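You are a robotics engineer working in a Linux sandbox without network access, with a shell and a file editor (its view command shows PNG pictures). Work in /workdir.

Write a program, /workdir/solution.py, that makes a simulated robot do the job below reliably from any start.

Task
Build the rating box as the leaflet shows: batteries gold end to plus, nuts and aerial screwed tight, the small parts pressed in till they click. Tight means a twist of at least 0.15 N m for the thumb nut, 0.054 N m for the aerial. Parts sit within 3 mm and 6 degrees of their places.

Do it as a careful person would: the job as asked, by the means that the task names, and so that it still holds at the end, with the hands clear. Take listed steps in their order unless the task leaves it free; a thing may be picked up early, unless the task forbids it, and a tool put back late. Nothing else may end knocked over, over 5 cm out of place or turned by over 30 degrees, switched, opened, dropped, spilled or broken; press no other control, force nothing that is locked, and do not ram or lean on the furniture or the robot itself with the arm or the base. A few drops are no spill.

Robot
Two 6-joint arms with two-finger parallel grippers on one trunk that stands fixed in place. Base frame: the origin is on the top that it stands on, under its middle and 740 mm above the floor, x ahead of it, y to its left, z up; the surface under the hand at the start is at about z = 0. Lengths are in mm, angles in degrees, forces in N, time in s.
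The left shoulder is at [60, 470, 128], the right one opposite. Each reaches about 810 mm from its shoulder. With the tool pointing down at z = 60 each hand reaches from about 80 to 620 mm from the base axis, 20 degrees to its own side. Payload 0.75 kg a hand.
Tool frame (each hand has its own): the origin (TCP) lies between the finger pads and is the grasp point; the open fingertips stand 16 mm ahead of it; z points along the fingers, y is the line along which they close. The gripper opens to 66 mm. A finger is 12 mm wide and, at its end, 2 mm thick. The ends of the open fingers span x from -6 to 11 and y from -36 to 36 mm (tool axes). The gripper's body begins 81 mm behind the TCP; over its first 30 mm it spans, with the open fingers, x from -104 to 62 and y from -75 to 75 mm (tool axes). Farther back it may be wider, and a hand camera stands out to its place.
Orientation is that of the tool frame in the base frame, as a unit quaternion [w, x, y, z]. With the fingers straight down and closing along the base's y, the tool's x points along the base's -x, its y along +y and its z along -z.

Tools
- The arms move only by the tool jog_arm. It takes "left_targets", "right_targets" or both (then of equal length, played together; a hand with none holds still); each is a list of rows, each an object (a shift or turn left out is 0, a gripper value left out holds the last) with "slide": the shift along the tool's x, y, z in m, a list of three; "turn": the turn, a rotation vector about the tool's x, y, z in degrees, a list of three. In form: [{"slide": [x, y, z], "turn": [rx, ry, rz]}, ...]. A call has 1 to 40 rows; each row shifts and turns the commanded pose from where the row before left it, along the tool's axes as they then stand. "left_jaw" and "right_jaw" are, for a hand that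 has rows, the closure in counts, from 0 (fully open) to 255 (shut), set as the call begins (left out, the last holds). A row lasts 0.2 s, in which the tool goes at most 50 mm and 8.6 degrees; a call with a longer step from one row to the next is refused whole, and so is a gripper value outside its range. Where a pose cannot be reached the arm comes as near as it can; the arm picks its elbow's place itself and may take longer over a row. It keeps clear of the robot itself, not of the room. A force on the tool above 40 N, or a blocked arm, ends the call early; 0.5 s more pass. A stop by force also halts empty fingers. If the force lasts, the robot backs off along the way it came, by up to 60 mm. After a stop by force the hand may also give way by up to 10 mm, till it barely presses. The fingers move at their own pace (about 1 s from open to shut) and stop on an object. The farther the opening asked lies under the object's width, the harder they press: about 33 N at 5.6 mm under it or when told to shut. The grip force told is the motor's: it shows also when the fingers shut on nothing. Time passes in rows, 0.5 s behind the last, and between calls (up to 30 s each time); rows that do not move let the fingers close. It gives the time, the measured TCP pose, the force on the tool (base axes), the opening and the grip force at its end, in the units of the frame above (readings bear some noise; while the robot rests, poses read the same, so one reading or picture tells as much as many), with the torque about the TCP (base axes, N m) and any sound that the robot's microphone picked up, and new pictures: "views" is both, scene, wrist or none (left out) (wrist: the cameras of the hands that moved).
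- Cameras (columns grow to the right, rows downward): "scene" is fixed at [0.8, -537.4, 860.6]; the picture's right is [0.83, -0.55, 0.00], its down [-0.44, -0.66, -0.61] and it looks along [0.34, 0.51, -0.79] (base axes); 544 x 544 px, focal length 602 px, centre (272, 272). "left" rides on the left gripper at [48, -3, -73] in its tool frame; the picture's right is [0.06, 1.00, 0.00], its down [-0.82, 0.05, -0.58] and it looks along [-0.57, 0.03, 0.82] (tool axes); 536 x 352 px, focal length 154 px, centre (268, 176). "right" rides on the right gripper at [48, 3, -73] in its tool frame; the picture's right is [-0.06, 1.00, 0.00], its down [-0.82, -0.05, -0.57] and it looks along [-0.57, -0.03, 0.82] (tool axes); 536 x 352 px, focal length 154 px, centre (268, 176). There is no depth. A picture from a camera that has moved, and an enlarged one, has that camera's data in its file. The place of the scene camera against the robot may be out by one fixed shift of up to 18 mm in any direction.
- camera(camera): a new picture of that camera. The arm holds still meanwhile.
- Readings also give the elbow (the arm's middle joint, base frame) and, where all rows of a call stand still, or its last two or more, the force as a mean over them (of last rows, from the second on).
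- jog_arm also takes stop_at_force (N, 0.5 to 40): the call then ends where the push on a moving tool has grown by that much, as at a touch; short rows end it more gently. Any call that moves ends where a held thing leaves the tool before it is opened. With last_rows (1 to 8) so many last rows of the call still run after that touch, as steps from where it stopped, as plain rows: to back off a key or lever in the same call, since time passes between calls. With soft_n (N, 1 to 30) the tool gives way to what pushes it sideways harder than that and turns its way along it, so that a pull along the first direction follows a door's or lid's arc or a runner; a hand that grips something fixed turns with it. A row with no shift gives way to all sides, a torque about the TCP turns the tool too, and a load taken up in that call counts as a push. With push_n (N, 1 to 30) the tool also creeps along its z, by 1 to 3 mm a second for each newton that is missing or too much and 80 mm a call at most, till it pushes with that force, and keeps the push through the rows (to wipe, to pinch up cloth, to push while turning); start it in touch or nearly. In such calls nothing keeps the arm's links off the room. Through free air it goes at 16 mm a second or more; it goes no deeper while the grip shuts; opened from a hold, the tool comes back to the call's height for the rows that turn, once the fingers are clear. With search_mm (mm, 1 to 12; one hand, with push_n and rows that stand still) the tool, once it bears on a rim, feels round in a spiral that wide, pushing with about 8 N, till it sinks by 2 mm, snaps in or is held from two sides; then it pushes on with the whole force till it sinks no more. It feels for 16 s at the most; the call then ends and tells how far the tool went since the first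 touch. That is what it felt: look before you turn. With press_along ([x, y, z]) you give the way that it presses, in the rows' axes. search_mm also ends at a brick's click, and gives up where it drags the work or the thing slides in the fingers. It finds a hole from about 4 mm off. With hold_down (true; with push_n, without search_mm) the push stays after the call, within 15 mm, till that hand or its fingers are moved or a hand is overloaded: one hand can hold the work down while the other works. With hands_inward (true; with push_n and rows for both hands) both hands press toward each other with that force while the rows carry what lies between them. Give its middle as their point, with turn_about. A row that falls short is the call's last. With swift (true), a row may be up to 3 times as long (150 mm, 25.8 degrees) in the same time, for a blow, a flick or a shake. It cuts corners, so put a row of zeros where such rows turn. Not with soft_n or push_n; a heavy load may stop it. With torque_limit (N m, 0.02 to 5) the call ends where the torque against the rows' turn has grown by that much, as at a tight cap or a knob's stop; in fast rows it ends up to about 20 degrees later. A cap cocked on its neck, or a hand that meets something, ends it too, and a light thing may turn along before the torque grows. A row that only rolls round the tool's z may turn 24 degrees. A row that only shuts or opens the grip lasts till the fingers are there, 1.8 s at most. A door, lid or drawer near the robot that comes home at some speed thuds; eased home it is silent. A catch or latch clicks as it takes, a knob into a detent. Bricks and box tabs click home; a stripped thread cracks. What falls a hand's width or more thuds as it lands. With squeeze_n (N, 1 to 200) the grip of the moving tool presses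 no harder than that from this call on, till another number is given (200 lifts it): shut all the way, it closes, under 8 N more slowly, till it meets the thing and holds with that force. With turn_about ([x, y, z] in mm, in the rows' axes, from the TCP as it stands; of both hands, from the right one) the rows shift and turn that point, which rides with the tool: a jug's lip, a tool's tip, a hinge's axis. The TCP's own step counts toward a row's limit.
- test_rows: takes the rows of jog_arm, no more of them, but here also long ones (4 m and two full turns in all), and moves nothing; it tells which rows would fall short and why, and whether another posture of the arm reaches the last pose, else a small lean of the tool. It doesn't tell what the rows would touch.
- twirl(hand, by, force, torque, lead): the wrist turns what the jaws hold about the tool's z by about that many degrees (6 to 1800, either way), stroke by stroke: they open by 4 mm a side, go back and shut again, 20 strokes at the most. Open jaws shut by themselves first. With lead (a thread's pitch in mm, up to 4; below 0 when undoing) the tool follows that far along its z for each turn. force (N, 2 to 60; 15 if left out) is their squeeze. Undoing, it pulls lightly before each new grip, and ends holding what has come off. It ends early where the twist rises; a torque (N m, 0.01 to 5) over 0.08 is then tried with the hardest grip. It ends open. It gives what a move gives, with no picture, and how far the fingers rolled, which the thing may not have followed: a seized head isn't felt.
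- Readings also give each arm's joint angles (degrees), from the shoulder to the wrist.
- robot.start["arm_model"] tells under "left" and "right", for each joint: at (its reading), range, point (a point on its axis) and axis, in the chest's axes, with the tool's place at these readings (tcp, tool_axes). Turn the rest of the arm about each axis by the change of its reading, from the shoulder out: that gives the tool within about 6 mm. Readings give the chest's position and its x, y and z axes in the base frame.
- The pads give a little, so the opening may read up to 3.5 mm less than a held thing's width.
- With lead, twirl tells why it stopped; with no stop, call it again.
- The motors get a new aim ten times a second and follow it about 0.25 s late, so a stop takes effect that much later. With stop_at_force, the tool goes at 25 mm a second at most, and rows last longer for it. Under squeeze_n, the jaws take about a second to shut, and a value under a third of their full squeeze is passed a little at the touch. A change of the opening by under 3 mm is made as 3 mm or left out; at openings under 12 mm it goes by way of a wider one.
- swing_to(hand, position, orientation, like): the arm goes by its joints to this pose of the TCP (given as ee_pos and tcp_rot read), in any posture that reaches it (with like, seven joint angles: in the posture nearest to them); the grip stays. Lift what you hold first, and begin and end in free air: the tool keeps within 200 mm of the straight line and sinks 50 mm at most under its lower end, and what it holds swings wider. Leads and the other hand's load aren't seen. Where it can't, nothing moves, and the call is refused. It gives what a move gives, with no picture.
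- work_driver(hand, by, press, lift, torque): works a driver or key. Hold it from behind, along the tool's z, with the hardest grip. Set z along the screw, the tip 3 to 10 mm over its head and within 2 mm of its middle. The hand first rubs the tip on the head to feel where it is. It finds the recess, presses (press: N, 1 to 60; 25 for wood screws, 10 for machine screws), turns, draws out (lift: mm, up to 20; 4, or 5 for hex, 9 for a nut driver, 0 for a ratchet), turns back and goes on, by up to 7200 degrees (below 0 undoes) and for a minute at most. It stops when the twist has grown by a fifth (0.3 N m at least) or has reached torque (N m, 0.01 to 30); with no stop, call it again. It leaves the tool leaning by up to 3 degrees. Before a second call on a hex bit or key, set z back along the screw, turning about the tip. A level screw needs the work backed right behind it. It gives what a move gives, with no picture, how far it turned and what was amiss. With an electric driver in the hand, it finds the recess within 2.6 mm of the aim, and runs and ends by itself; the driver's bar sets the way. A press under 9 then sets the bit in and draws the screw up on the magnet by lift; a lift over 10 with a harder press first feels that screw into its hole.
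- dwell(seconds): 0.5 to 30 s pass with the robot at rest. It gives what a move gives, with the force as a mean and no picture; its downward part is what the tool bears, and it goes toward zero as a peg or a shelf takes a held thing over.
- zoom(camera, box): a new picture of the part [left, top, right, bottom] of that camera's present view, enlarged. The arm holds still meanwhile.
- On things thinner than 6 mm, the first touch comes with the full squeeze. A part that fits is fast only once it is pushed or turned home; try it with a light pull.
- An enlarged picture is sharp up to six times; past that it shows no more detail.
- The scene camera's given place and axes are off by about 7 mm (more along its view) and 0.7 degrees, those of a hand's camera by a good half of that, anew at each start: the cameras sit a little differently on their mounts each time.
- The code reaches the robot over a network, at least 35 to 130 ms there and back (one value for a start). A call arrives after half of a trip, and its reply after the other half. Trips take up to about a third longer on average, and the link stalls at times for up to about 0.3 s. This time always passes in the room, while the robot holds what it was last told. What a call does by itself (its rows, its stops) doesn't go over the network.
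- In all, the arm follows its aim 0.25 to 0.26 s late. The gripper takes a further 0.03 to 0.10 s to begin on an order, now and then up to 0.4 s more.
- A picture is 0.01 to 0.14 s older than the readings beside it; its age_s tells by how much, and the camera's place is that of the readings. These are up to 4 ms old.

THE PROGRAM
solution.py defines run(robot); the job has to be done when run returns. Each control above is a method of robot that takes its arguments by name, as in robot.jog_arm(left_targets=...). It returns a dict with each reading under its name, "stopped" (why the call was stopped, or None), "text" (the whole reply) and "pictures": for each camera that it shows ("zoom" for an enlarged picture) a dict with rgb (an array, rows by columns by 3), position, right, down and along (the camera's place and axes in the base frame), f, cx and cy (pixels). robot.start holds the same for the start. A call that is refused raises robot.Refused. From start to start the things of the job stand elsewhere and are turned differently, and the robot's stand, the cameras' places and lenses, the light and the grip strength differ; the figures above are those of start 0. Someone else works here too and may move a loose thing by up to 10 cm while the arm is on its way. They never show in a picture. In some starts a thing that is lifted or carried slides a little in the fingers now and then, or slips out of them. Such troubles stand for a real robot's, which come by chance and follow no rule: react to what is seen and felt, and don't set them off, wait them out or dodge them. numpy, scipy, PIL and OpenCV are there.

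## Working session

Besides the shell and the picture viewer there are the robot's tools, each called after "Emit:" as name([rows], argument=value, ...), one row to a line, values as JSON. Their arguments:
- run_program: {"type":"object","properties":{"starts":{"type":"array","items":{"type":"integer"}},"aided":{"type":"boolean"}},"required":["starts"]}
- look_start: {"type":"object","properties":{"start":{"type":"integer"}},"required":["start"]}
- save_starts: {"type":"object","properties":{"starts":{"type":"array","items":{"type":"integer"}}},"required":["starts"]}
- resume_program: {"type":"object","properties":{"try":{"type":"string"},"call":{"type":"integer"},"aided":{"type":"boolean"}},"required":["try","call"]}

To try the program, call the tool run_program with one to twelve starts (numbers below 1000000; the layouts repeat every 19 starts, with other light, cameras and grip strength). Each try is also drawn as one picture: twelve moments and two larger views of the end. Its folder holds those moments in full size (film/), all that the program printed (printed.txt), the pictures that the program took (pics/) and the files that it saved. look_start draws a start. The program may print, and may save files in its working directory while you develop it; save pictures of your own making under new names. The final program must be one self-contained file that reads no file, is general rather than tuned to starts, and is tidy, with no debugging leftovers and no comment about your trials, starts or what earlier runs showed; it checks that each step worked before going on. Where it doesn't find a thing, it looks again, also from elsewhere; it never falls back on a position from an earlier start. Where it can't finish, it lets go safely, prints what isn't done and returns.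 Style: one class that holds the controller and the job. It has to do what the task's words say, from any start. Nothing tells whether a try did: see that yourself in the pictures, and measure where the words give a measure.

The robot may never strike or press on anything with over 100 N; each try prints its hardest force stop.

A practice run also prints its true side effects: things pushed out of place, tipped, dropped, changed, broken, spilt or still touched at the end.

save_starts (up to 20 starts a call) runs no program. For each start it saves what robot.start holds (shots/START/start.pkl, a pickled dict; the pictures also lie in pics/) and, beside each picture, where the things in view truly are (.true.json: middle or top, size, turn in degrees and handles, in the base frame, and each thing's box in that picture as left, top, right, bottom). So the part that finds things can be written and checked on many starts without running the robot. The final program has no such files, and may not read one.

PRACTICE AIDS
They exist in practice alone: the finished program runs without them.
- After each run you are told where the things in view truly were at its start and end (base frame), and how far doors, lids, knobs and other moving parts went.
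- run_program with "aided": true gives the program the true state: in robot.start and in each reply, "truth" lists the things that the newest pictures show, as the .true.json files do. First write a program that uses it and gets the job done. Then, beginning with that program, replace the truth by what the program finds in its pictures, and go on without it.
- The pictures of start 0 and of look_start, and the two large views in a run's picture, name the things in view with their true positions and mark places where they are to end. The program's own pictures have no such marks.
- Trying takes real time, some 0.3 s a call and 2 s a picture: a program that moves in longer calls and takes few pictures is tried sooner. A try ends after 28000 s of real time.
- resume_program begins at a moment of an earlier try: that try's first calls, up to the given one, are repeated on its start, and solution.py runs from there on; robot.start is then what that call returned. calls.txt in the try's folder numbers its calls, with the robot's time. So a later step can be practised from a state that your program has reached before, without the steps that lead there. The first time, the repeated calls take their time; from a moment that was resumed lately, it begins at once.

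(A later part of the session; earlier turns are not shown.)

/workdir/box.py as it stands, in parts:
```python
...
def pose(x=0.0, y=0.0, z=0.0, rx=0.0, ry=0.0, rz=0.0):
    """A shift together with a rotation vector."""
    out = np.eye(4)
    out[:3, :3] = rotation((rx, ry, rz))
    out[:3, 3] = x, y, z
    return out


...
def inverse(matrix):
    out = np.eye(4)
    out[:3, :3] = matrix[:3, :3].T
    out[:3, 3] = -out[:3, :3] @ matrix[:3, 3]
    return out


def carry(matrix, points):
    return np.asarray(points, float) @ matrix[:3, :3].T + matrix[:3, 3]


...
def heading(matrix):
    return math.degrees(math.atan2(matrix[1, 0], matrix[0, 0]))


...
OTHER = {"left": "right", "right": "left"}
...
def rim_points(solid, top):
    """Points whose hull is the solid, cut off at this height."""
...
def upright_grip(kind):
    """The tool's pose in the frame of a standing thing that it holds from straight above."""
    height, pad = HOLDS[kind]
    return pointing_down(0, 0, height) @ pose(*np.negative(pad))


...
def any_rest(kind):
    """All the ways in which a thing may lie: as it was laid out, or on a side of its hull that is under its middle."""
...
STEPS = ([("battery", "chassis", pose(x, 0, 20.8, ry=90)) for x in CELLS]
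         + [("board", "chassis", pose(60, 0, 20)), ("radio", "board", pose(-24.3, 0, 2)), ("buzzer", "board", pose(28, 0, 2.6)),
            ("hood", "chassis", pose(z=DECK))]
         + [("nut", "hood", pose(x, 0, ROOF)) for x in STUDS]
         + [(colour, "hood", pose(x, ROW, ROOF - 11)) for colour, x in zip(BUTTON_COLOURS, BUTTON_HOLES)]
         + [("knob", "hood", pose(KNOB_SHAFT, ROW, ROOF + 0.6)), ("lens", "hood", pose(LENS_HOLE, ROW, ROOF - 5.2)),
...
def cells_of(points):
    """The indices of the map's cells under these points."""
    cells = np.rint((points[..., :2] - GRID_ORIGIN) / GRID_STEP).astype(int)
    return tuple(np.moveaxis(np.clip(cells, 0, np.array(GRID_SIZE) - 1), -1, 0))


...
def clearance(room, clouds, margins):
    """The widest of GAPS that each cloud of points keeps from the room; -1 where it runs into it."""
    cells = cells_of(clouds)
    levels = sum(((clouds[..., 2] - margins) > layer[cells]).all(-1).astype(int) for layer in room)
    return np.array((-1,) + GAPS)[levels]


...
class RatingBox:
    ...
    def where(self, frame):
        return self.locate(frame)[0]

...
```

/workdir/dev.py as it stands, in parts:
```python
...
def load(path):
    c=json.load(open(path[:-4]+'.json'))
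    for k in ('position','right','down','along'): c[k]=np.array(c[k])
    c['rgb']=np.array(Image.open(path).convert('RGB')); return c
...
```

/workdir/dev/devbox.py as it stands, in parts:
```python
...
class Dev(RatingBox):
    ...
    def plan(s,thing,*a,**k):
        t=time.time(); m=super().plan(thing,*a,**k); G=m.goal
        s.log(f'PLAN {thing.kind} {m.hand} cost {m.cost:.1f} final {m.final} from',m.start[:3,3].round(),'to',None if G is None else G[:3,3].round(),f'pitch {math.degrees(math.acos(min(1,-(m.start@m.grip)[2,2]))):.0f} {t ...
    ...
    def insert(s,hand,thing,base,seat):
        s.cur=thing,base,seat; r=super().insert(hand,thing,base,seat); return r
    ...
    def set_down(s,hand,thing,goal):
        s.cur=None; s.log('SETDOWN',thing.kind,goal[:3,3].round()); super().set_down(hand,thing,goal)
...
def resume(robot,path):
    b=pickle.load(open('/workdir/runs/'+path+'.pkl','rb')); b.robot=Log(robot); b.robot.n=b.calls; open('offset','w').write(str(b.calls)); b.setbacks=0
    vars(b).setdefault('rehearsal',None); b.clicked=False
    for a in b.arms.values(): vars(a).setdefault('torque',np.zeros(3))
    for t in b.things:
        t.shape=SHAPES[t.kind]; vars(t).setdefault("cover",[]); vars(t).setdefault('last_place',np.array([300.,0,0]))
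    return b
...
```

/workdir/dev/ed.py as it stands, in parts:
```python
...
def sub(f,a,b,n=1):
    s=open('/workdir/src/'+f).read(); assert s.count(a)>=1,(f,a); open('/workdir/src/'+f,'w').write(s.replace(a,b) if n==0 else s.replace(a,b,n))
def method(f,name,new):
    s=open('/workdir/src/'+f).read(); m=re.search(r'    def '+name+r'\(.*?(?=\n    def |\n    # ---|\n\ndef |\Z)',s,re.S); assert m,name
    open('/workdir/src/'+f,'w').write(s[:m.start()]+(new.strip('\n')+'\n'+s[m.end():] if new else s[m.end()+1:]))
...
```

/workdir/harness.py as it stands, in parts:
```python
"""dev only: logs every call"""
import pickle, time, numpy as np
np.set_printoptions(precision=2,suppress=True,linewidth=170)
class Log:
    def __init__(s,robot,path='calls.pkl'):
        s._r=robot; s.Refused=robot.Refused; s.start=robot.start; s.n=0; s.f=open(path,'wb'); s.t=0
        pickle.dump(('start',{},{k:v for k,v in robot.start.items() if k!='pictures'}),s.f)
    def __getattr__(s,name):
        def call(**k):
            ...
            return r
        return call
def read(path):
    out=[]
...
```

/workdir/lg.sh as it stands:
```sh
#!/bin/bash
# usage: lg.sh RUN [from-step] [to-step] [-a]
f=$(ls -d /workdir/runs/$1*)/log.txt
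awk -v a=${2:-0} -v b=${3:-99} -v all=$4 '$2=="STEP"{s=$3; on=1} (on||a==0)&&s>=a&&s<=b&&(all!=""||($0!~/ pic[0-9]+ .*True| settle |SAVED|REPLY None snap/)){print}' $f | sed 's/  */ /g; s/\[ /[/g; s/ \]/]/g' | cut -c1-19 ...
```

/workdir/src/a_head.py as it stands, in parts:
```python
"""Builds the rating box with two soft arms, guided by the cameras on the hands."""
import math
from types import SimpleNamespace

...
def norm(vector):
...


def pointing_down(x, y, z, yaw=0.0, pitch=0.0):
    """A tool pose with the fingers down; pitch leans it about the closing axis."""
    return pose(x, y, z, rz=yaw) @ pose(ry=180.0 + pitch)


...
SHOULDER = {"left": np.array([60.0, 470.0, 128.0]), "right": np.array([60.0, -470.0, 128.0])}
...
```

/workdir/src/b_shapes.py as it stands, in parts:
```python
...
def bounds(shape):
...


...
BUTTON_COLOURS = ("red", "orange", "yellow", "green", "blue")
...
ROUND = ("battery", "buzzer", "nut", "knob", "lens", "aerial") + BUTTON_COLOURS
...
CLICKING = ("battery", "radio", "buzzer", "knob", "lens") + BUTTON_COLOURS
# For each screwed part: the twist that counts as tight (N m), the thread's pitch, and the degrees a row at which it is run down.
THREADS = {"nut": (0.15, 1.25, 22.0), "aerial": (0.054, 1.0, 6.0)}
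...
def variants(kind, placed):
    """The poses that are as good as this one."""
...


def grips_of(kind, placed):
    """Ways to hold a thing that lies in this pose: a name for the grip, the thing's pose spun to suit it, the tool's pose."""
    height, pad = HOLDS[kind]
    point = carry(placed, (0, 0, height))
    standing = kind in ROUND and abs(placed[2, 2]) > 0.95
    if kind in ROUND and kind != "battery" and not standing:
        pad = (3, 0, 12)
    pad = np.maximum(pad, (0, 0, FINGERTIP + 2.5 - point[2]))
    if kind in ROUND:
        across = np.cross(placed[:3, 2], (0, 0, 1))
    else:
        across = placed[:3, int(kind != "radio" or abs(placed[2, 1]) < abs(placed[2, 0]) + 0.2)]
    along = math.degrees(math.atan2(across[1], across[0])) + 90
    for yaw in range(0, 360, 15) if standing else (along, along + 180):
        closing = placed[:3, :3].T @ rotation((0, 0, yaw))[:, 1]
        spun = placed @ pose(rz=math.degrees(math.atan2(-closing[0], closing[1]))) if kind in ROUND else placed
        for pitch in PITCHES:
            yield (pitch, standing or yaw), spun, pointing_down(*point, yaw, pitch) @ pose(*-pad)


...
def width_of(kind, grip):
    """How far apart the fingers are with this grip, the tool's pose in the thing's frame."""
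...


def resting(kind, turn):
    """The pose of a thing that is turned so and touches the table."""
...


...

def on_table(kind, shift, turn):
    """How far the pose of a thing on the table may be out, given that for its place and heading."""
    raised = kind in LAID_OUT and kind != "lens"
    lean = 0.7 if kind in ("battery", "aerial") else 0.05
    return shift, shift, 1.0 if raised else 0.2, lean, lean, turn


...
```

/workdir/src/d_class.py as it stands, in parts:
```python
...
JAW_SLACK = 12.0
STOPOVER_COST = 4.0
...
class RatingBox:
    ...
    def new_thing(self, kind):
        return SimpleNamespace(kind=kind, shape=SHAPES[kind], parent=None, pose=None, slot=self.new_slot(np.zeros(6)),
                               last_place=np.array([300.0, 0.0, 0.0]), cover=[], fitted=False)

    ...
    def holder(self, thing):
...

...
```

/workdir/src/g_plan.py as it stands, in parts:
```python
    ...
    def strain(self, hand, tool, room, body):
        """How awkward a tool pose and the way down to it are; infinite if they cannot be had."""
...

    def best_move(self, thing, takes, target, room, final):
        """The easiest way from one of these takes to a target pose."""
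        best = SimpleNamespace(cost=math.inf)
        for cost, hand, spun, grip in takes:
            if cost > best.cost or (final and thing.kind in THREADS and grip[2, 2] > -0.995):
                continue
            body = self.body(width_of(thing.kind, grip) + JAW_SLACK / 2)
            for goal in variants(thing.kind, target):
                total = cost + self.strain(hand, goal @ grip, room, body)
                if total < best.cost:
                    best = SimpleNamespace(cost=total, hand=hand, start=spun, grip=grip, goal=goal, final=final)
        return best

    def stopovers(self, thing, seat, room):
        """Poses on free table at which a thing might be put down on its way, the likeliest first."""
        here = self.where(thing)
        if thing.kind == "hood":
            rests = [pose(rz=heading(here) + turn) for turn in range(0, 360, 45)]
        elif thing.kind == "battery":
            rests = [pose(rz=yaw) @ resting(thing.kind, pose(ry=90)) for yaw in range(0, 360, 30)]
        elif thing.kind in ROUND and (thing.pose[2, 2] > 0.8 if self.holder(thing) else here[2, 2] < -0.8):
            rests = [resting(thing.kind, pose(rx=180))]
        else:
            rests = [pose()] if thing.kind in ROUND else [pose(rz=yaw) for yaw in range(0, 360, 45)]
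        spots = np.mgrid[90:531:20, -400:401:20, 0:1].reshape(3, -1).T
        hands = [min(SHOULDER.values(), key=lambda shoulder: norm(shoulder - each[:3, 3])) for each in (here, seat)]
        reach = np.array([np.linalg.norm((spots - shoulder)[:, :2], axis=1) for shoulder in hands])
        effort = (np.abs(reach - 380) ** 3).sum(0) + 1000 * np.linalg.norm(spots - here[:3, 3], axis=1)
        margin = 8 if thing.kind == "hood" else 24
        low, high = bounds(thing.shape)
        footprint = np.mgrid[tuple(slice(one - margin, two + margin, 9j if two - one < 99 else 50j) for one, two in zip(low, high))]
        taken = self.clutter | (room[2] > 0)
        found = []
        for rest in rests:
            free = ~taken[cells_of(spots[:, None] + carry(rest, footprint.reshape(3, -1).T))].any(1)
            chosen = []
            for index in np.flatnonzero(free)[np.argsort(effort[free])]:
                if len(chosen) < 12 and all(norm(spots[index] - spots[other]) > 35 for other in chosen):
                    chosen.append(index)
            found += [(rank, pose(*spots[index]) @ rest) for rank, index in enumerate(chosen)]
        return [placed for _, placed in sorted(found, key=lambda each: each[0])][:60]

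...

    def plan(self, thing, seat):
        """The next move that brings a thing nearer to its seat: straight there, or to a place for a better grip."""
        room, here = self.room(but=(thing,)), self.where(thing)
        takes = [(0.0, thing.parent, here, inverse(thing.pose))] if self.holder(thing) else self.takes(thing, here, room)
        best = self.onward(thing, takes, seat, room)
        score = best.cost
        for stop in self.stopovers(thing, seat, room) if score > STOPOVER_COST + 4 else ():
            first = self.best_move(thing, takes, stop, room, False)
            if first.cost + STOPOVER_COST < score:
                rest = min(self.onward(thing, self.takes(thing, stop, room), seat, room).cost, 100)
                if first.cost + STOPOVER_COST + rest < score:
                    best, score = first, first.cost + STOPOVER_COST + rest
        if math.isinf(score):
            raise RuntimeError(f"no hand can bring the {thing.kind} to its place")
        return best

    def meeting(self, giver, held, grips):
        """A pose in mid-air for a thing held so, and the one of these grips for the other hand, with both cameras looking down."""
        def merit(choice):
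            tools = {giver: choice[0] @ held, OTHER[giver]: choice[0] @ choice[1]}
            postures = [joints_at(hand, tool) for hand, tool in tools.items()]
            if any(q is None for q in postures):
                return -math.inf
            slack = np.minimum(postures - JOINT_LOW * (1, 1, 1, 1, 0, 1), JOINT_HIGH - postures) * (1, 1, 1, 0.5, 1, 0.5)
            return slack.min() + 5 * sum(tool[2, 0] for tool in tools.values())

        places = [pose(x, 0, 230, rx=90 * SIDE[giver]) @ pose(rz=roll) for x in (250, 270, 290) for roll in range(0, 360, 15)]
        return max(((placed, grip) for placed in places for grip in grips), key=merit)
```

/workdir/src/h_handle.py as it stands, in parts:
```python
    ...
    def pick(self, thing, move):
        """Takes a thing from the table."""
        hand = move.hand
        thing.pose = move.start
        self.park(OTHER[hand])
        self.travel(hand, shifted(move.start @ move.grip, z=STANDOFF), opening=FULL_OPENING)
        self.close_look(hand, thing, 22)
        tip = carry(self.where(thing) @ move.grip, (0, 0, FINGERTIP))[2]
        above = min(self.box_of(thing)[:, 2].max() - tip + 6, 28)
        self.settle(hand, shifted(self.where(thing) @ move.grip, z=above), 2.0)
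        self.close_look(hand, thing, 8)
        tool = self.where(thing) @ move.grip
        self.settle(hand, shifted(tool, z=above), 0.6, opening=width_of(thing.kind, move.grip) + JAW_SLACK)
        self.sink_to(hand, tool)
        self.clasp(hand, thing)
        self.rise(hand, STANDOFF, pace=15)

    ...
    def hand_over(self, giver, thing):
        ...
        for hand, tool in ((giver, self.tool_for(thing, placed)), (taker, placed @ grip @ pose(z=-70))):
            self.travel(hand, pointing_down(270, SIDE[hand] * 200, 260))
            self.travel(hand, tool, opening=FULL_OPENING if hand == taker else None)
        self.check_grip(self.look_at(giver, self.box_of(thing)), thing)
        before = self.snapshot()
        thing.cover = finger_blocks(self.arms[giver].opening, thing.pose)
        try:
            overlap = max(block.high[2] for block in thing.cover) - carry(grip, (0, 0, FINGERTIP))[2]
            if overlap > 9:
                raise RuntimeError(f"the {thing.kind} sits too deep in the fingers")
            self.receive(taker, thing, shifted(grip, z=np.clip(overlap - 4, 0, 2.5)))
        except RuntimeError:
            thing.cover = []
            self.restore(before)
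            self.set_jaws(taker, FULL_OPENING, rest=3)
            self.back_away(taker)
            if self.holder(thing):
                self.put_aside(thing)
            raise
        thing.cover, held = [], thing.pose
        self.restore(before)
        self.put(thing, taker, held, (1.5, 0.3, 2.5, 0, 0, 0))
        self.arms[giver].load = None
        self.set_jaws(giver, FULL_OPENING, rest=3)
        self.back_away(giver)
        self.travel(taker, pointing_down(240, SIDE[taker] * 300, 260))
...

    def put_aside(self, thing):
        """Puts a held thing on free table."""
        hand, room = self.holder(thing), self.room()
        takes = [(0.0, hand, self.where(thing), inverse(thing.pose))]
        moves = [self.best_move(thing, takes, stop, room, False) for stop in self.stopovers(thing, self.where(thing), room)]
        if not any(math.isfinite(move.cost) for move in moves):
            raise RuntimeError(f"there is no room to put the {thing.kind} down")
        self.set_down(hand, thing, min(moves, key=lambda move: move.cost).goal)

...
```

```bash
cd /workdir && ./lg.sh 050_start11 6 6 | cut -c1-200; cat dev/calls.py; python - <<'EOF'
import sys; sys.path[:0]=['/workdir','/workdir/dev']
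import harness
C=harness.read('/workdir/runs/050_start11/calls.pkl')
print(type(C),len(C),type(C[340]))
c=C[340]
print(c if not isinstance(c,dict) else c.keys())
EOF
```

```text
261 STEP 6 nut
261 PLAN nut left cost 2.0 final True from [395. 37. -0.] to [327. 71. 54.] pitch 0 0s
274 CLASP nut open 20.5 pad [1.6 -0. 7.3]
283 HOVER off [0.3 -0.1 15.2] lean 0.0 pad [1.2 0.1 7.1] q [56. 24. 83. 4. 71. 0.] truetilt [0, 0]
284 PUSH 5 off [-0.2 0.2 5.4] lean 0.0 F [1. -0.9 0.9] open 20.5 
285 GAUGE [-0.4 0.3 5.7] pic 70 true [(68.0, 0)]
309 RUNDOWN 1429 [0.05 -0.01 0.04 0.02 0.05 -0.03 0.09 0. 0.03 -0.01 0.05 0.01 0.02 -0.04 0.03] from z 78.7 drift [-0.6 0.1 -2.3]
311 INSPECT off [-0.1 0. 1.8] lean 0.1 pic 71 true [(64.0, 0)]
329 REPLY stopped in row 12 (left hand): the torque grew by the amount asked; the commanded pose is now the measured one None 
331 RUNDOWN 753 [0.07 0.01 0.07 -0.03 0.08 0. -0.08 -0.02] from z 76.6 drift [-0.4 -0.2 -2.3]
333 INSPECT off [-0. 0. -0.2] lean 0.1 pic 72 true [(62.0, 0)]
352 TIGHTEN 0.196 [-0.05 -0.02 0.02 0.06 0.01 0.12 0.2 0.18 0.17 0.24 0.22 0.18 0.13 0.12 0.1] from z 74.6 drift [-0.9 -0.2 0.3]
354 INSPECT off [0. 0. -0.1] lean 0.1 pic 73 true [(62.0, 0)]
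356 TRUE chassis [311.0, -77.0] -91.0 | nut [311. 5. 9.] yaw 154 tilt 0 | nut [-152. 1. 62.] yaw -35 tilt 0
"""python dev/calls.py RUN from to [-t]"""
import sys,glob; sys.path[:0]=['/workdir']
from harness import *
C=read(glob.glob('/workdir/runs/'+sys.argv[1]+'*')[0]+'/calls.pkl')
import re
off=0
try:
    off=int(open(glob.glob('/workdir/runs/'+sys.argv[1]+'*')[0]+'/offset').read())
except Exception: pass
for i in range(int(sys.argv[2]),int(sys.argv[3])+1):
    n,k,r=C[i-off]
    h='left' if 'left_targets' in k or k.get('camera')=='left' or k.get('hand')=='left' else 'right'
    rows=k.get(h+'_targets',[]); sl=np.sum([x.get('slide',[0,0,0]) for x in rows],0)*1000 if rows else ''
    print(i,n,h[0],len(rows),np.round(sl,1) if len(rows) else '',{a:(np.round(b,2).tolist() if not isinstance(b,str) else b) for a,b in k.items() if 'targets' not in a and a not in('box','camera','hand','press_along')},r.get('time_s'),r.get(h+'_ee_pos'),r.get(h+'_wrist_force'),r.get(h+'_opening'),r.get('heard') or '',r['stopped'] or '')
    if '-t' in sys.argv: print('   ',r['text'][:900])
<class 'list'> 744 <class 'tuple'>
('jog_arm', {'left_targets': [{}, {}, {'turn': [0, 0, 2.5]}], 'left_jaw': 140}, {'stopped': None, 'text': "time_s: 796.4\nleft_ee_pos: [310.2, 72.0, 77.5]\nleft_tcp_rot: [-0.008, 0.357, 0.933, -0.037]\nleft_wrist_force: [0.0, -1.3, -0.2]\nleft_wrist_torque: [-0.01, -0.03, 0.06]\nleft_opening: 29.4\nleft_grip_force: 0.2\nleft_joint angles: [56.2, 24.9, 0.0, 84.3, 4.3, 69.1, 12.8]\nleft_elbow: [159.9, 320.0, 375.2]\nright_ee_pos: [222.3, -424.4, 243.7]\nright_tcp_rot: [-0.037, 0.043, 0.998, 0.034]\nright_wrist_force: [0.0, 0.7, -0.9]\nright_wrist_torque: [-0.02, -0.03, -0.02]\nright_opening: 64.5\nright_grip_force: 0.0\nright_joint angles: [10.1, -34.1, 0.0, 117.9, 4.8, 99.6,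 15.7]\nright_elbow: [-57.0, -491.1, 410.0]\nleft joints allow a turn about the tool's z of: [180.0, -160.0]\nchest position: [0.1, -0.2, 128.0]\nchest axes: [[1.0, 0.0, 0.0], [0.0, 1.0, 0.0], [0.0, 0.0, 1.0]]", 'time_s': 796.4, 'left_ee_pos': [310.2, 72.0, 77.5], 'left_tcp_rot': [-0.008, 0.357, 0.933, -0.037], 'left_wrist_force': [0.0, -1.3, -0.2], 'left_wrist_torque': [-0.01, -0.03, 0.06], 'left_opening': 29.4, 'left_grip_force': 0.2, 'left_joint angles': [56.2, 24.9, 0.0, 84.3, 4.3, 69.1, 12.8], 'left_elbow': [159.9, 320.0, 375.2], 'right_ee_pos': [222.3, -424.4, 243.7], 'right_tcp_rot': [-0.037, 0.043, 0.998, 0.034], 'right_wrist_force': [0.0, 0.7, -0.9], 'right_wrist_torque': [-0.02, -0.03, -0.02], 'right_opening': 64.5, 'right_grip_force': 0.0, 'right_joint angles': [10.1, -34.1, 0.0, 117.9, 4.8, 99.6, 15.7], 'right_elbow': [-57.0, -491.1, 410.0], "left joints allow a turn about the tool's z of": [180.0, -160.0], 'chest position': [0.1, -0.2, 128.0], 'chest axes': [[1.0, 0.0, 0.0], [0.0, 1.0, 0.0], [0.0, 0.0, 1.0]], 'truth': [{'name': 'rating box chassis', 'centre': [311.0, -77.0, 33.0], 'size': [344.0, 72.0, 65.0], 'yaw': -91.0, 'tilt': 0, 'foot_top_z': [0.0, 65.0]}, {'name': 'circuit board', 'centre': [310.0, -136.0, 24.0], 'size': [104.0, 42.0, 8.0], 'yaw': -91.0, 'tilt': 0, 'foot_top_z': [20.0, 28.0]}, {'name': 'rating box hood', 'centre': [311.0, -77.0, 38.0], 'size': [334.0, 56.0, 55.0], 'yaw': -91.0, 'tilt': 0, 'foot_top_z': [10.0, 65.0]}, {'name': 'battery', 'centre': [313.0, 31.0, 21.0], 'size': [50.0, 14.0, 14.0], 'yaw': -91.0, 'tilt': 10, 'foot_top_z': [13.0, 30.0]}, {'name': 'battery', 'centre': [312.0, -33.0, 22.0], 'size': [50.0, 14.0, 14.0], 'yaw': -92.0, 'tilt': 10, 'foot_top_z': [13.0, 30.0]}, {'name': 'radio module', 'centre': [310.0, -112.0, 31.0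], 'size': [26.0, 22.0, 16.0], 'yaw': -91.0, 'tilt': 0, 'foot_top_z': [23.0, 39.0]}, {'name': 'buzzer', 'centre': [309.0, -164.0, 31.0], 'size': [18.0, 18.0, 15.0], 'yaw': -160.0, 'tilt': 0, 'foot_top_z': [23.0, 38.0]}, {'name': 'thumb nut', 'centre': [315.0, 75.0, 62.0], 'size': [22.0, 22.0, 18.0], 'yaw': -113.0, 'tilt': 0, 'foot_top_z': [53.0, 71.0]}, {'name': 'thumb nut', 'centre': [311.0, -388.0, 9.0], 'size': [22.0, 22.0, 18.0], 'yaw': 63.0, 'tilt': 0, 'foot_top_z': [0.0, 18.0]}, {'name': 'red push button', 'centre': [346.0, -316.0, 12.0], 'size': [27.0, 27.0, 24.0], 'yaw': -64.0, 'tilt': 0, 'foot_top_z': [0.0, 24.0]}, {'name': 'orange push button', 'centre': [571.0, -345.0, 12.0], 'size': [27.0, 27.0, 24.0], 'yaw': -116.0, 'tilt': 0, 'foot_top_z': [0.0, 24.0]}, {'name': 'yellow push button', 'centre': [424.0, -387.0, 12.0], 'size': [27.0, 27.0, 24.0], 'yaw': -123.0, 'tilt': 0, 'foot_top_z': [0.0, 24.0]}, {'name': 'green push button', 'centre': [269.0, -498.0, 12.0], 'size': [27.0, 27.0, 24.0], 'yaw': 176.0, 'tilt': 0, 'foot_top_z': [0.0, 24.0]}, {'name': 'blue push button', 'centre': [212.0, -184.0, 12.0], 'size': [27.0, 27.0, 24.0], 'yaw': 95.0, 'tilt': 0, 'foot_top_z': [0.0, 24.0]}, {'name': 'volume knob', 'centre': [217.0, -446.0, 9.0], 'size': [21.0, 21.0, 18.0], 'yaw': -30.0, 'tilt': 0, 'foot_top_z': [0.0, 18.0]}, {'name': 'lamp lens', 'centre': [119.0, -230.0, 10.0], 'size': [16.0, 16.0, 20.0], 'yaw': 79.0, 'tilt': 180, 'foot_top_z': [0.0, 20.0]}], 'pictures': {}})
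```

```bash
cd /workdir && for s in 4 5 6 7 8 9 10 11; do echo "== $s: $(awk '$2=="STEP"{s=$4} $2=="HOVER"{h[s]++} $2=="PLAN"{p[s]++} /search off/{q[s]++} $2=="INSPECT"{i[s]++} $2=="settle"&&$3>=10{l[s]++} END{for(k in p) printf "%s p%d h%d s%d i%d L%d; ",k,p[k],h[k],q[k],i[k],l[k]}' runs/050_start$s/log.txt)"; done; grep -h "TRUE" runs/050_start*/log.txt | grep -v "tilt 0$" | cut -c1-160 | head -20
```

```text
== 4: orange p1 h1 s0 i1 L0; battery p2 h2 s0 i2 L0; nut p2 h2 s1 i6 L0; board p1 h1 s0 i1 L0; red p1 h1 s0 i1 L1; yellow p1 h1 s0 i1 L0; radio p1 h1 s0 i1 L0; aerial p1 h1 s0 i2 L0; lens p2 h1 s0 i1 L0; knob p1 h1 s0 i1 L0; hood p1 h1 s0 i1 L0; blue p1 h1 s0 i1 L0; green p1 h1 s0 i1 L0; buzzer p1 h1 s0 i1 L0; 
== 5: orange p1 h1 s0 i1 L0; battery p2 h2 s0 i2 L0; nut p3 h2 s0 i6 L0; board p1 h1 s0 i1 L0; red p1 h1 s0 i1 L1; yellow p1 h1 s1 i1 L0; radio p1 h1 s1 i1 L0; aerial p1 h1 s0 i2 L0; lens p2 h1 s0 i1 L0; knob p1 h1 s0 i1 L0; hood p1 h1 s0 i1 L0; blue p1 h1 s0 i1 L0; green p1 h1 s0 i1 L0; buzzer p1 h1 s0 i1 L0; 
== 6: orange p1 h1 s0 i1 L0; battery p2 h2 s0 i4 L0; nut p3 h2 s0 i6 L1; board p1 h1 s0 i1 L0; red p1 h1 s0 i1 L1; yellow p1 h1 s0 i1 L0; radio p1 h1 s1 i1 L0; aerial p2 h1 s0 i2 L1; lens p2 h1 s0 i1 L0; knob p1 h1 s0 i1 L0; hood p1 h1 s0 i1 L0; blue p1 h1 s0 i1 L0; green p1 h1 s0 i1 L0; buzzer p1 h1 s0 i1 L0; 
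== 7: orange p1 h1 s1 i2 L0; battery p2 h2 s0 i2 L0; nut p2 h2 s1 i6 L0; board p1 h1 s0 i1 L0; red p2 h1 s0 i1 L0; yellow p1 h1 s1 i1 L0; radio p1 h1 s1 i1 L0; aerial p1 h1 s0 i2 L0; lens p2 h1 s0 i1 L0; knob p2 h1 s0 i1 L0; hood p1 h1 s0 i1 L0; blue p1 h1 s0 i1 L0; green p1 h1 s0 i2 L0; buzzer p1 h1 s0 i1 L0; 
== 8: orange p1 h0 s0 i0 L0; battery p2 h2 s0 i2 L0; nut p2 h2 s1 i6 L0; board p1 h1 s0 i1 L0; red p1 h1 s0 i1 L0; radio p1 h1 s1 i1 L0; hood p1 h1 s0 i1 L0; buzzer p1 h1 s0 i1 L0; 
== 9: orange p1 h1 s0 i1 L1; battery p2 h2 s0 i2 L0; nut p2 h2 s0 i6 L0; board p1 h1 s0 i1 L0; red p1 h1 s0 i1 L0; yellow p1 h1 s0 i1 L0; radio p1 h1 s1 i1 L0; aerial p1 h1 s0 i2 L0; lens p2 h1 s0 i1 L1; knob p1 h1 s0 i1 L0; hood p1 h1 s0 i1 L1; blue p1 h1 s0 i1 L0; green p1 h1 s0 i1 L0; buzzer p1 h1 s0 i1 L0; 
== 10: orange p1 h1 s0 i1 L1; battery p2 h2 s0 i2 L0; nut p3 h2 s1 i6 L0; board p1 h1 s0 i1 L0; red p3 h1 s0 i1 L0; yellow p1 h1 s0 i1 L0; radio p1 h1 s1 i1 L0; aerial p1 h1 s0 i2 L0; lens p3 h1 s0 i1 L0; knob p1 h1 s1 i1 L0; hood p1 h1 s0 i1 L0; blue p1 h1 s0 i1 L0; green p1 h1 s1 i1 L0; buzzer p1 h1 s0 i1 L0; 
== 11: orange p1 h1 s0 i1 L0; battery p2 h2 s0 i2 L0; nut p2 h2 s0 i6 L0; board p1 h1 s0 i1 L0; red p1 h1 s1 i1 L0; yellow p1 h1 s0 i1 L0; radio p1 h1 s1 i1 L0; aerial p1 h1 s0 i2 L0; lens p2 h1 s1 i1 L0; knob p1 h1 s0 i1 L1; hood p1 h1 s0 i1 L0; blue p1 h1 s0 i1 L0; green p1 h1 s0 i1 L0; buzzer p2 h1 s1 i1 L1; 
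61 TRUE chassis [360.0, -35.0] -95.0 | battery [-108.   -0.   21.] yaw -1 tilt 9
87 TRUE chassis [360.0, -35.0] -95.0 | battery [-44.   0.  21.] yaw 0 tilt 10 | battery [-108.   -0.   21.] yaw -1 tilt 10
762 TRUE chassis [359.0, -35.0] -95.0
70 TRUE chassis [311.0, -77.0] -92.0 | battery [-108.   -1.   21.] yaw 0 tilt 9
101 TRUE chassis [311.0, -77.0] -92.0 | battery [-44.   0.  22.] yaw 0 tilt 9 | battery [-108.   -1.   21.] yaw 0 tilt 9
169 TRUE chassis [311.0, -77.0] -92.0 | radio [35.  1. 31.] yaw 1 tilt 1
65 TRUE chassis [241.0, -2.0] -88.0 | battery [-107.   -0.   21.] yaw 0 tilt 10
88 TRUE chassis [241.0, -2.0] -88.0 | battery [-107.   -0.   21.] yaw 0 tilt 10 | battery [-44.  -0.  21.] yaw 0 tilt 10
66 TRUE chassis [340.0, -38.0] -89.0 | battery [-107.    1.   22.] yaw -1 tilt 10
94 TRUE chassis [340.0, -38.0] -89.0 | battery [-44.   1.  21.] yaw -1 tilt 10 | battery [-107.    1.   22.] yaw -1 tilt 10
103 TRUE chassis [211.0, 63.0] 96.0 | battery [-108.    0.   22.] yaw 0 tilt 10
145 TRUE chassis [211.0, 63.0] 96.0 | battery [-108.    0.   22.] yaw 0 tilt 11 | battery [-44.  -0.  21.] yaw 0 tilt 10
213 TRUE chassis [211.0, 63.0] 96.0 | radio [37.  1. 31.] yaw 0 tilt 2
62 TRUE chassis [346.0, 82.0] -96.0 | battery [-108.   -0.   21.] yaw 0 tilt 10
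90 TRUE chassis [346.0, 82.0] -96.0 | battery [-43.   0.  21.] yaw 0 tilt 11 | battery [-108.    1.   21.] yaw 0 tilt 10
144 TRUE chassis [346.0, 82.0] -96.0 | radio [36. -0. 31.] yaw 0 tilt 2
59 TRUE chassis [327.0, -10.0] -89.0 | battery [-108.   -0.   21.] yaw 0 tilt 9
84 TRUE chassis [327.0, -10.0] -89.0 | battery [-44.  -0.  21.] yaw 0 tilt 11 | battery [-108.   -0.   21.] yaw 0 tilt 10
63 TRUE chassis [315.0, -30.0] -90.0 | battery [-108.    0.   21.] yaw 0 tilt 8 | battery [-304.    2.   15.] yaw -17 tilt 10
91 TRUE chassis [315.0, -30.0] -90.0 | battery [-108.    0.   21.] yaw 0 tilt 10 | battery [-44.   0.  21.] yaw 0 tilt 10
```

```bash
cd /workdir && cat > dev/pl2.py <<'EOF'
"""planner stress test: stray parts in any rest"""
import sys,glob,collections; sys.path[:0]=['/workdir/dev']
from devbox import *
seed=int(sys.argv[1]); N=int(sys.argv[2]); rng=np.random.default_rng(seed)
kinds=sys.argv[3:] 
res=collections.defaultdict(list)
for n in range(N):
    while True:
        i=rng.integers(0,16); run=rng.choice([4,5,6,7,9,10,11])
        if (STEPS[i][0] in kinds if kinds else STEPS[i][0] not in('hood','orange','yellow','green')): break
    b=pickle.load(open(f'/workdir/runs/050_start{run}/'+(f'done{i-1}' if i else 'surveyed')+'.pkl','rb')); b.log=lambda *a:None
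    kind,base,seat=STEPS[i]; th=[t for t in b.things if t.kind==kind and not t.fitted][0]; G=b.where(getattr(b,base))@seat
    rests=any_rest(kind)[int(kind in('battery','board','aerial')):]; rest=rests[rng.integers(len(rests))]
    room=b.room(but=(th,))
    while True:
        p=th.pose[:3,3]+rng.uniform(0,.8)*(G-th.pose)[:3,3]+rng.normal(0,70,3); W=pose(*p[:2],rz=rng.uniform(0,360))@rest
        pts=carry(W,np.vstack([rim_points(s,s.high[2]) for s in th.shape]))
        if p[0]>-40 and (room[0][cells_of(pts)]==0).all(): break
    gap=clearance(room,pts*(1,1,0)+(0,0,.1),0); th.pose=W; out=''; t0=time.time()
    for k in range(6):
        try: m=b.plan(th,G)
        except RuntimeError: out+='X'; break
        if m.final: out+='F'; break
        if m.goal is None: out+='h'; th.parent=OTHER[m.hand]; th.pose=inverse(upright_grip(kind)); continue
        out+='s'; th.parent=None; th.pose=m.goal
    tilt=round(math.degrees(math.acos(np.clip(rest[2,2],-1,1))))
    res[kind,tilt].append(out)
    if out[-1]!='F': print('FAIL',run,i,kind,tilt,W[:2,3].round(),'yaw',round(heading(W)),'gap',gap,out,f'{time.time()-t0:.0f}s',flush=True)
for k in sorted(res): print(k,dict(collections.Counter(res[k])))
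EOF
(timeout 560 python dev/pl2.py 1 130 > /tmp/p1.txt 2>&1 &) ; timeout 560 python dev/pl2.py 2 130 > /tmp/p2.txt 2>&1; sleep 20; cat /tmp/p1.txt; grep FAIL /tmp/p2.txt
```

```text
FAIL 4 14 lens 90 [162. -52.] yaw -38 gap 24 X 0s
FAIL 9 6 nut 90 [113.  13.] yaw -99 gap 24 X 0s
FAIL 7 8 red 122 [ 278. -138.] yaw 63 gap 24 X 0s
FAIL 7 7 nut 90 [ 390. -211.] yaw 69 gap 24 X 0s
FAIL 11 13 knob 90 [ 224. -287.] yaw 50 gap 24 X 0s
FAIL 5 13 knob 90 [ 477. -481.] yaw 172 gap 24 X 0s
FAIL 6 2 board 180 [  3. 282.] yaw -109 gap 24 X 1s
FAIL 9 8 red 90 [231.  22.] yaw 108 gap 24 X 0s
FAIL 6 2 board 180 [126. 298.] yaw -104 gap 14 X 1s
FAIL 6 7 nut 90 [132.  41.] yaw -168 gap 24 X 0s
FAIL 7 6 nut 63 [133. 139.] yaw 104 gap 24 X 0s
FAIL 4 8 red 90 [373. -49.] yaw -165 gap 0 X 0s
FAIL 4 7 nut 90 [ 310. -253.] yaw -151 gap 24 X 0s
FAIL 7 12 blue 72 [220. 170.] yaw -50 gap 24 X 0s
FAIL 4 3 radio 96 [125.  74.] yaw 141 gap 24 X 0s
FAIL 5 15 aerial 90 [ 307. -230.] yaw -10 gap 4 X 0s
FAIL 10 13 knob 90 [ 205. -202.] yaw 28 gap 24 X 0s
FAIL 5 14 lens 90 [121.   6.] yaw 158 gap 24 X 0s
FAIL 10 14 lens 90 [ 295. -169.] yaw -129 gap 8 X 0s
FAIL 11 13 knob 90 [ 373. -289.] yaw 53 gap 24 X 0s
FAIL 6 3 radio 96 [284. 151.] yaw 46 gap 14 X 0s
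FAIL 6 15 aerial 90 [ 79. -90.] yaw 104 gap 0 X 0s
FAIL 9 12 blue 72 [ 425. -196.] yaw 115 gap 24 X 0s
FAIL 9 12 blue 122 [ 402. -304.] yaw 46 gap 24 X 0s
FAIL 9 3 radio 96 [402. 235.] yaw 114 gap 24 X 0s
FAIL 5 12 blue 122 [ 302. -334.] yaw 21 gap 24 X 0s
FAIL 7 3 radio 180 [220. 164.] yaw 73 gap 4 X 0s
FAIL 5 8 red 90 [ 431. -440.] yaw -131 gap 8 X 0s
('aerial', 90) {'sF': 6, 'X': 2}
('aerial', 180) {'hF': 2, 'shF': 2}
('battery', 0) {'F': 5, 'sF': 1}
('battery', 90) {'F': 3}
('battery', 180) {'F': 4, 'sF': 1}
('blue', 0) {'F': 1}
('blue', 72) {'X': 2, 'sF': 1}
('blue', 90) {'sF': 2}
('blue', 122) {'X': 2, 'hF': 1}
('blue', 180) {'hF': 2, 'shF': 2}
('board', 0) {'F': 10, 'sF': 1}
('board', 180) {'hF': 4, 'X': 2}
('buzzer', 45) {'F': 1}
('buzzer', 90) {'F': 1}
('buzzer', 180) {'hF': 2}
('knob', 0) {'F': 7}
('knob', 90) {'X': 4, 'F': 1, 'hF': 1}
('knob', 180) {'hF': 5}
('lens', 48) {'F': 1}
('lens', 90) {'X': 3, 'F': 2, 'hF': 1}
('lens', 180) {'shF': 2, 'hF': 2}
('nut', 0) {'sF': 1, 'F': 3}
('nut', 63) {'sF': 6, 'X': 1}
('nut', 90) {'X': 4}
('nut', 180) {'shF': 2, 'hF': 2}
('radio', 0) {'F': 1}
('radio', 37) {'F': 1}
('radio', 56) {'F': 1}
('radio', 96) {'hF': 2, 'X': 3}
('radio', 180) {'X': 1}
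('red', 0) {'F': 5}
('red', 72) {'sF': 1}
('red', 90) {'hF': 1, 'X': 3}
('red', 122) {'X': 1}
('red', 180) {'hF': 2}
FAIL 7 1 battery 90 [534. 196.] yaw 71 gap 8 X 0s
FAIL 10 8 red 90 [256.  84.] yaw 130 gap 24 X 0s
FAIL 7 1 battery 90 [314. 213.] yaw -98 gap 4 X 0s
FAIL 6 15 aerial 90 [-56. 113.] yaw -22 gap 14 X 0s
FAIL 11 12 blue 122 [ 171. -120.] yaw -3 gap 24 X 0s
FAIL 9 0 battery 90 [297. 143.] yaw 33 gap 4 X 0s
FAIL 5 3 radio 37 [284. -45.] yaw 19 gap 4 X 0s
FAIL 4 8 red 90 [ 108. -139.] yaw 171 gap 24 X 0s
FAIL 11 3 radio 96 [224. -99.] yaw -110 gap 24 X 0s
FAIL 6 2 board 180 [ 98. 297.] yaw -137 gap 24 X 1s
FAIL 6 2 board 180 [-19. 256.] yaw 4 gap 24 X 1s
FAIL 10 3 radio 0 [492. 109.] yaw 51 gap 4 X 0s
FAIL 11 12 blue 122 [ 248. -240.] yaw -128 gap 8 X 0s
FAIL 6 7 nut 0 [72. 19.] yaw 102 gap 4 X 0s
FAIL 5 2 board 180 [258. -44.] yaw -69 gap 8 X 1s
FAIL 10 6 nut 90 [300.  82.] yaw 107 gap 24 X 0s
FAIL 10 7 nut 63 [ 288. -152.] yaw -38 gap 0 X 0s
FAIL 10 15 aerial 90 [ 323. -326.] yaw 48 gap 24 X 0s
FAIL 4 3 radio 96 [107. -21.] yaw -125 gap 24 X 0s
FAIL 9 7 nut 90 [ 403. -165.] yaw 17 gap 24 X 0s
FAIL 10 7 nut 90 [ 192. -137.] yaw 129 gap 24 X 0s
FAIL 9 3 radio 96 [499. 132.] yaw -155 gap 14 X 0s
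FAIL 11 8 red 90 [ 279. -413.] yaw 98 gap 14 X 0s
FAIL 7 3 radio 96 [301. 122.] yaw 36 gap 8 X 0s
FAIL 7 12 blue 90 [397.  12.] yaw -83 gap 8 X 0s
```

```bash
cd /workdir && cp -r src src_bak6 && cat > /tmp/e.py <<'EOF'
import sys; sys.path.insert(0,'/workdir/dev')
from ed import *
sub('a_head.py','import math\n','import functools\nimport math\n')
sub('a_head.py','''def pointing_down(''','''def cheapest(options):
    """The option with the lowest cost, which is the first item of each."""
    return min(options, key=lambda option: option[0], default=(math.inf,))


def pointing_down(''')
method('g_plan.py','best_move','''    def placing(self, thing, hand, grip, target, room):
        """How awkward it is to bring a thing that is held so to a target, and the best pose for it there."""
        body = self.body(width_of(thing.kind, grip) + JAW_SLACK / 2)
        return cheapest((self.strain(hand, goal @ grip, room, body), goal) for goal in variants(thing.kind, target))
''')
method('g_plan.py','stopovers','''    def stopovers(self, thing, seat, room):
        """Poses on free table at which a thing might be put down on its way."""
        here = self.where(thing)
        spots = np.mgrid[90:531:20, -400:401:20, 0:1].reshape(3, -1).T
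        hands = [min(SHOULDER.values(), key=lambda shoulder: norm(shoulder - each[:3, 3])) for each in (here, seat)]
        reach = np.array([np.linalg.norm((spots - shoulder)[:, :2], axis=1) for shoulder in hands])
        effort = (np.abs(reach - 380) ** 3).sum(0) + 1000 * np.linalg.norm(spots - here[:3, 3], axis=1)
        margin = 8 if thing.kind == "hood" else 24
        low, high = bounds(thing.shape)
        footprint = np.mgrid[tuple(slice(one - margin, two + margin, 9j if two - one < 99 else 50j) for one, two in zip(low, high))]
        taken = self.clutter | (room[2] > 0)
        found = []
        for rest in safe_rests(thing.kind, thing.lay if self.holder(thing) else here):
            free = ~taken[cells_of(spots[:, None] + carry(rest, footprint.reshape(3, -1).T))].any(1)
            chosen = []
            for index in np.flatnonzero(free)[np.argsort(effort[free])]:
                if all(norm(spots[index] - spots[other]) > 30 + 5 * len(chosen) for other in chosen):
                    chosen.append(index)
                    if len(chosen) == (14 if stands(thing.kind, rest) else 7):
                        break
            found += [pose(*spots[index]) @ rest for index in chosen]
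        return found
''')
method('g_plan.py','onward','')
method('g_plan.py','plan','''    def plan(self, thing, seat):
        """The next move on the easiest way to a thing's seat. A move with no goal passes the thing to the other hand."""
        room, here = self.room(but=(thing,)), self.where(thing)
        stops = functools.cache(lambda: self.stopovers(thing, seat, room))
        ways = {}

        def from_hand(hand, grip, spare):
            """The cost, the next goal and whether that is the seat, with so many stopovers to spare."""
            key = hand, spare, (grip.round(1) + 0.0).tobytes()
            if key not in ways:
                cost, goal = self.placing(thing, hand, grip, seat, room)
                best = math.inf if thing.kind in THREADS and grip[2, 2] > -0.995 else cost, goal, True
                if thing.kind in PASSABLE and grip[2, 2] > 0.8:
                    cost = 10 * (1 - grip[2, 2]) + from_hand(OTHER[hand], upright_grip(thing.kind), spare)[0]
                    best = cheapest([best, (STOPOVER_COST + cost, None, False)])
                for index, stop in enumerate(stops() if spare else ()):
                    cost, goal = self.placing(thing, hand, grip, stop, room)
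                    if STOPOVER_COST + cost < best[0]:
                        best = cheapest([best, (STOPOVER_COST + cost + from_stop(index, spare - 1), goal, False)])
                ways[key] = best
            return ways[key]

        @functools.cache
        def from_stop(index, spare):
            return first_move(self.takes(thing, stops()[index], room), spare).cost

        def first_move(takes, spare):
            best = SimpleNamespace(cost=math.inf)
            for cost, hand, spun, grip in takes:
                if cost < best.cost:
                    onward, goal, final = from_hand(hand, grip, spare)
                    if cost + onward < best.cost:
                        best = SimpleNamespace(cost=cost + onward, hand=hand, start=spun, grip=grip, goal=goal, final=final)
            return best

        takes = [(0.0, thing.parent, here, inverse(thing.pose))] if self.holder(thing) else self.takes(thing, here, room)
        for spare, limit in enumerate((8, 25, math.inf)):
            move = first_move(takes, spare)
            if move.cost < limit:
                return move
        raise RuntimeError(f"no hand can bring the {thing.kind} to its place")
''')
method('h_handle.py','put_aside','''    def put_aside(self, thing):
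        """Puts a held thing on free table."""
        hand, room = self.holder(thing), self.room()
        best = cheapest(self.placing(thing, hand, inverse(thing.pose), stop, room) for stop in self.stopovers(thing, self.where(thing), room))
        if math.isinf(best[0]):
            raise RuntimeError(f"there is no room to put the {thing.kind} down")
        self.set_down(hand, thing, best[1])
''')
sub('h_handle.py','        thing.pose = move.start\n','        thing.pose = thing.lay = move.start\n')
sub('d_class.py','last_place=np.array([300.0, 0.0, 0.0]), cover=[]','last_place=np.array([300.0, 0.0, 0.0]), lay=pose(), cover=[]')
sub('h_handle.py','if overlap > 9:','if overlap > 9 + 1.2 * (width_of(thing.kind, grip) - 16):')
sub('b_shapes.py','''# For each screwed part''','''PASSABLE = ("radio", "buzzer", "nut", "knob", "lens") + BUTTON_COLOURS  # from hand to hand
# For each screwed part''')
sub('b_shapes.py','''def grips_of(''','''def stands(kind, placed):
    """Whether it is a round thing with its axis upright."""
    return kind in ROUND and abs(placed[2, 2]) > 0.95


def grips_of(''')
sub('b_shapes.py','    standing = kind in ROUND and abs(placed[2, 2]) > 0.95\n','    standing = stands(kind, placed)\n')
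sub('b_shapes.py','''def on_table(''','''def safe_rests(kind, lay):
    """The ways in which a thing may be put down: as it is fitted, on its head, or as it last lay."""
    turns = [pose(ry=90)] if kind == "battery" else [] if kind == "lens" else [pose(rz=heading(lay))]
    if kind in PASSABLE:
        turns.append(pose(rx=180))
    if all(abs(lay[2, :3] @ turn[2, :3]) < 0.9 for turn in turns) and kind != "battery":
        turns.append(lay)
    return [pose(rz=yaw) @ resting(kind, turn) for turn in turns for yaw in range(0, 360, 360 if stands(kind, turn) else 30)]


def on_table(''')
EOF
python /tmp/e.py && ./build.sh && sed -i 's/vars(t).setdefault("cover",\[\]);/vars(t).setdefault("cover",[]); vars(t).setdefault("lay",pose());/' dev/devbox.py && sed -i "s/if m.goal is None: out+='h'; th.parent/th.lay=m.start if th.parent is None else th.lay\n        if m.goal is None: out+='h'; th.parent/; s/res\[kind,tilt\].append(out)/res[kind,tilt].append(out); T=max(globals().get('T',0),time.time()-t0)/" dev/pl2.py && echo "print('max time',T)" >> dev/pl2.py
(timeout 560 python dev/pl2.py 1 130 > /tmp/p1.txt 2>&1 &) ; timeout 560 python dev/pl2.py 2 130 > /tmp/p2.txt 2>&1; sleep 15; cat /tmp/p1.txt; grep -E "FAIL|max" /tmp/p2.txt
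```

```text
FAIL 7 15 aerial 180 [228. -70.] yaw 3 gap 24 X 0s
FAIL 9 6 nut 90 [113.  13.] yaw -99 gap 24 X 0s
FAIL 9 2 board 180 [224. 178.] yaw 62 gap 24 X 1s
FAIL 4 2 board 180 [134. 210.] yaw 47 gap 24 X 1s
FAIL 6 2 board 180 [  3. 282.] yaw -109 gap 24 X 1s
FAIL 6 2 board 180 [126. 298.] yaw -104 gap 14 X 1s
FAIL 10 15 aerial 180 [ 272. -243.] yaw -22 gap 24 X 0s
FAIL 10 2 board 180 [254. 157.] yaw -106 gap 24 X 1s
FAIL 4 8 red 90 [373. -49.] yaw -165 gap 0 X 0s
FAIL 10 15 aerial 180 [ 165. -299.] yaw -95 gap 24 X 0s
FAIL 9 2 board 180 [223. 172.] yaw 115 gap 14 X 1s
FAIL 5 15 aerial 90 [ 307. -230.] yaw -10 gap 4 X 0s
FAIL 10 14 lens 90 [ 295. -169.] yaw -129 gap 8 X 0s
FAIL 7 1 battery 90 [534. 196.] yaw 71 gap 8 X 0s
FAIL 7 1 battery 90 [314. 213.] yaw -98 gap 4 X 0s
FAIL 5 2 board 180 [300. 212.] yaw -71 gap 2 X 1s
FAIL 9 0 battery 90 [297. 143.] yaw 33 gap 4 X 0s
FAIL 5 3 radio 37 [284. -45.] yaw 19 gap 4 X 0s
FAIL 10 15 aerial 180 [ 373. -329.] yaw 123 gap 24 X 0s
FAIL 6 2 board 180 [ 98. 297.] yaw -137 gap 24 X 1s
FAIL 6 15 aerial 180 [  79. -103.] yaw -145 gap 24 X 0s
FAIL 6 2 board 180 [-19. 256.] yaw 4 gap 24 X 1s
FAIL 10 3 radio 0 [492. 109.] yaw 51 gap 4 X 0s
FAIL 6 7 nut 0 [72. 19.] yaw 102 gap 4 X 0s
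FAIL 10 2 board 180 [346. 249.] yaw -113 gap 24 X 1s
FAIL 5 2 board 180 [258. -44.] yaw -69 gap 8 X 0s
FAIL 5 2 board 180 [169. 103.] yaw 41 gap 24 X 1s
FAIL 4 3 radio 96 [107. -21.] yaw -125 gap 24 X 0s
FAIL 11 2 board 180 [191.  71.] yaw 117 gap 24 X 1s
FAIL 11 15 aerial 180 [ 232. -166.] yaw -130 gap 24 X 0s
FAIL 7 2 board 180 [220.  87.] yaw -17 gap 24 X 2s
FAIL 9 15 aerial 180 [ 158. -218.] yaw -162 gap 24 X 0s
FAIL 7 12 blue 90 [397.  12.] yaw -83 gap 8 X 0s
FAIL 11 2 board 180 [152. 130.] yaw -178 gap 24 X 1s
max time 6.565963268280029
```

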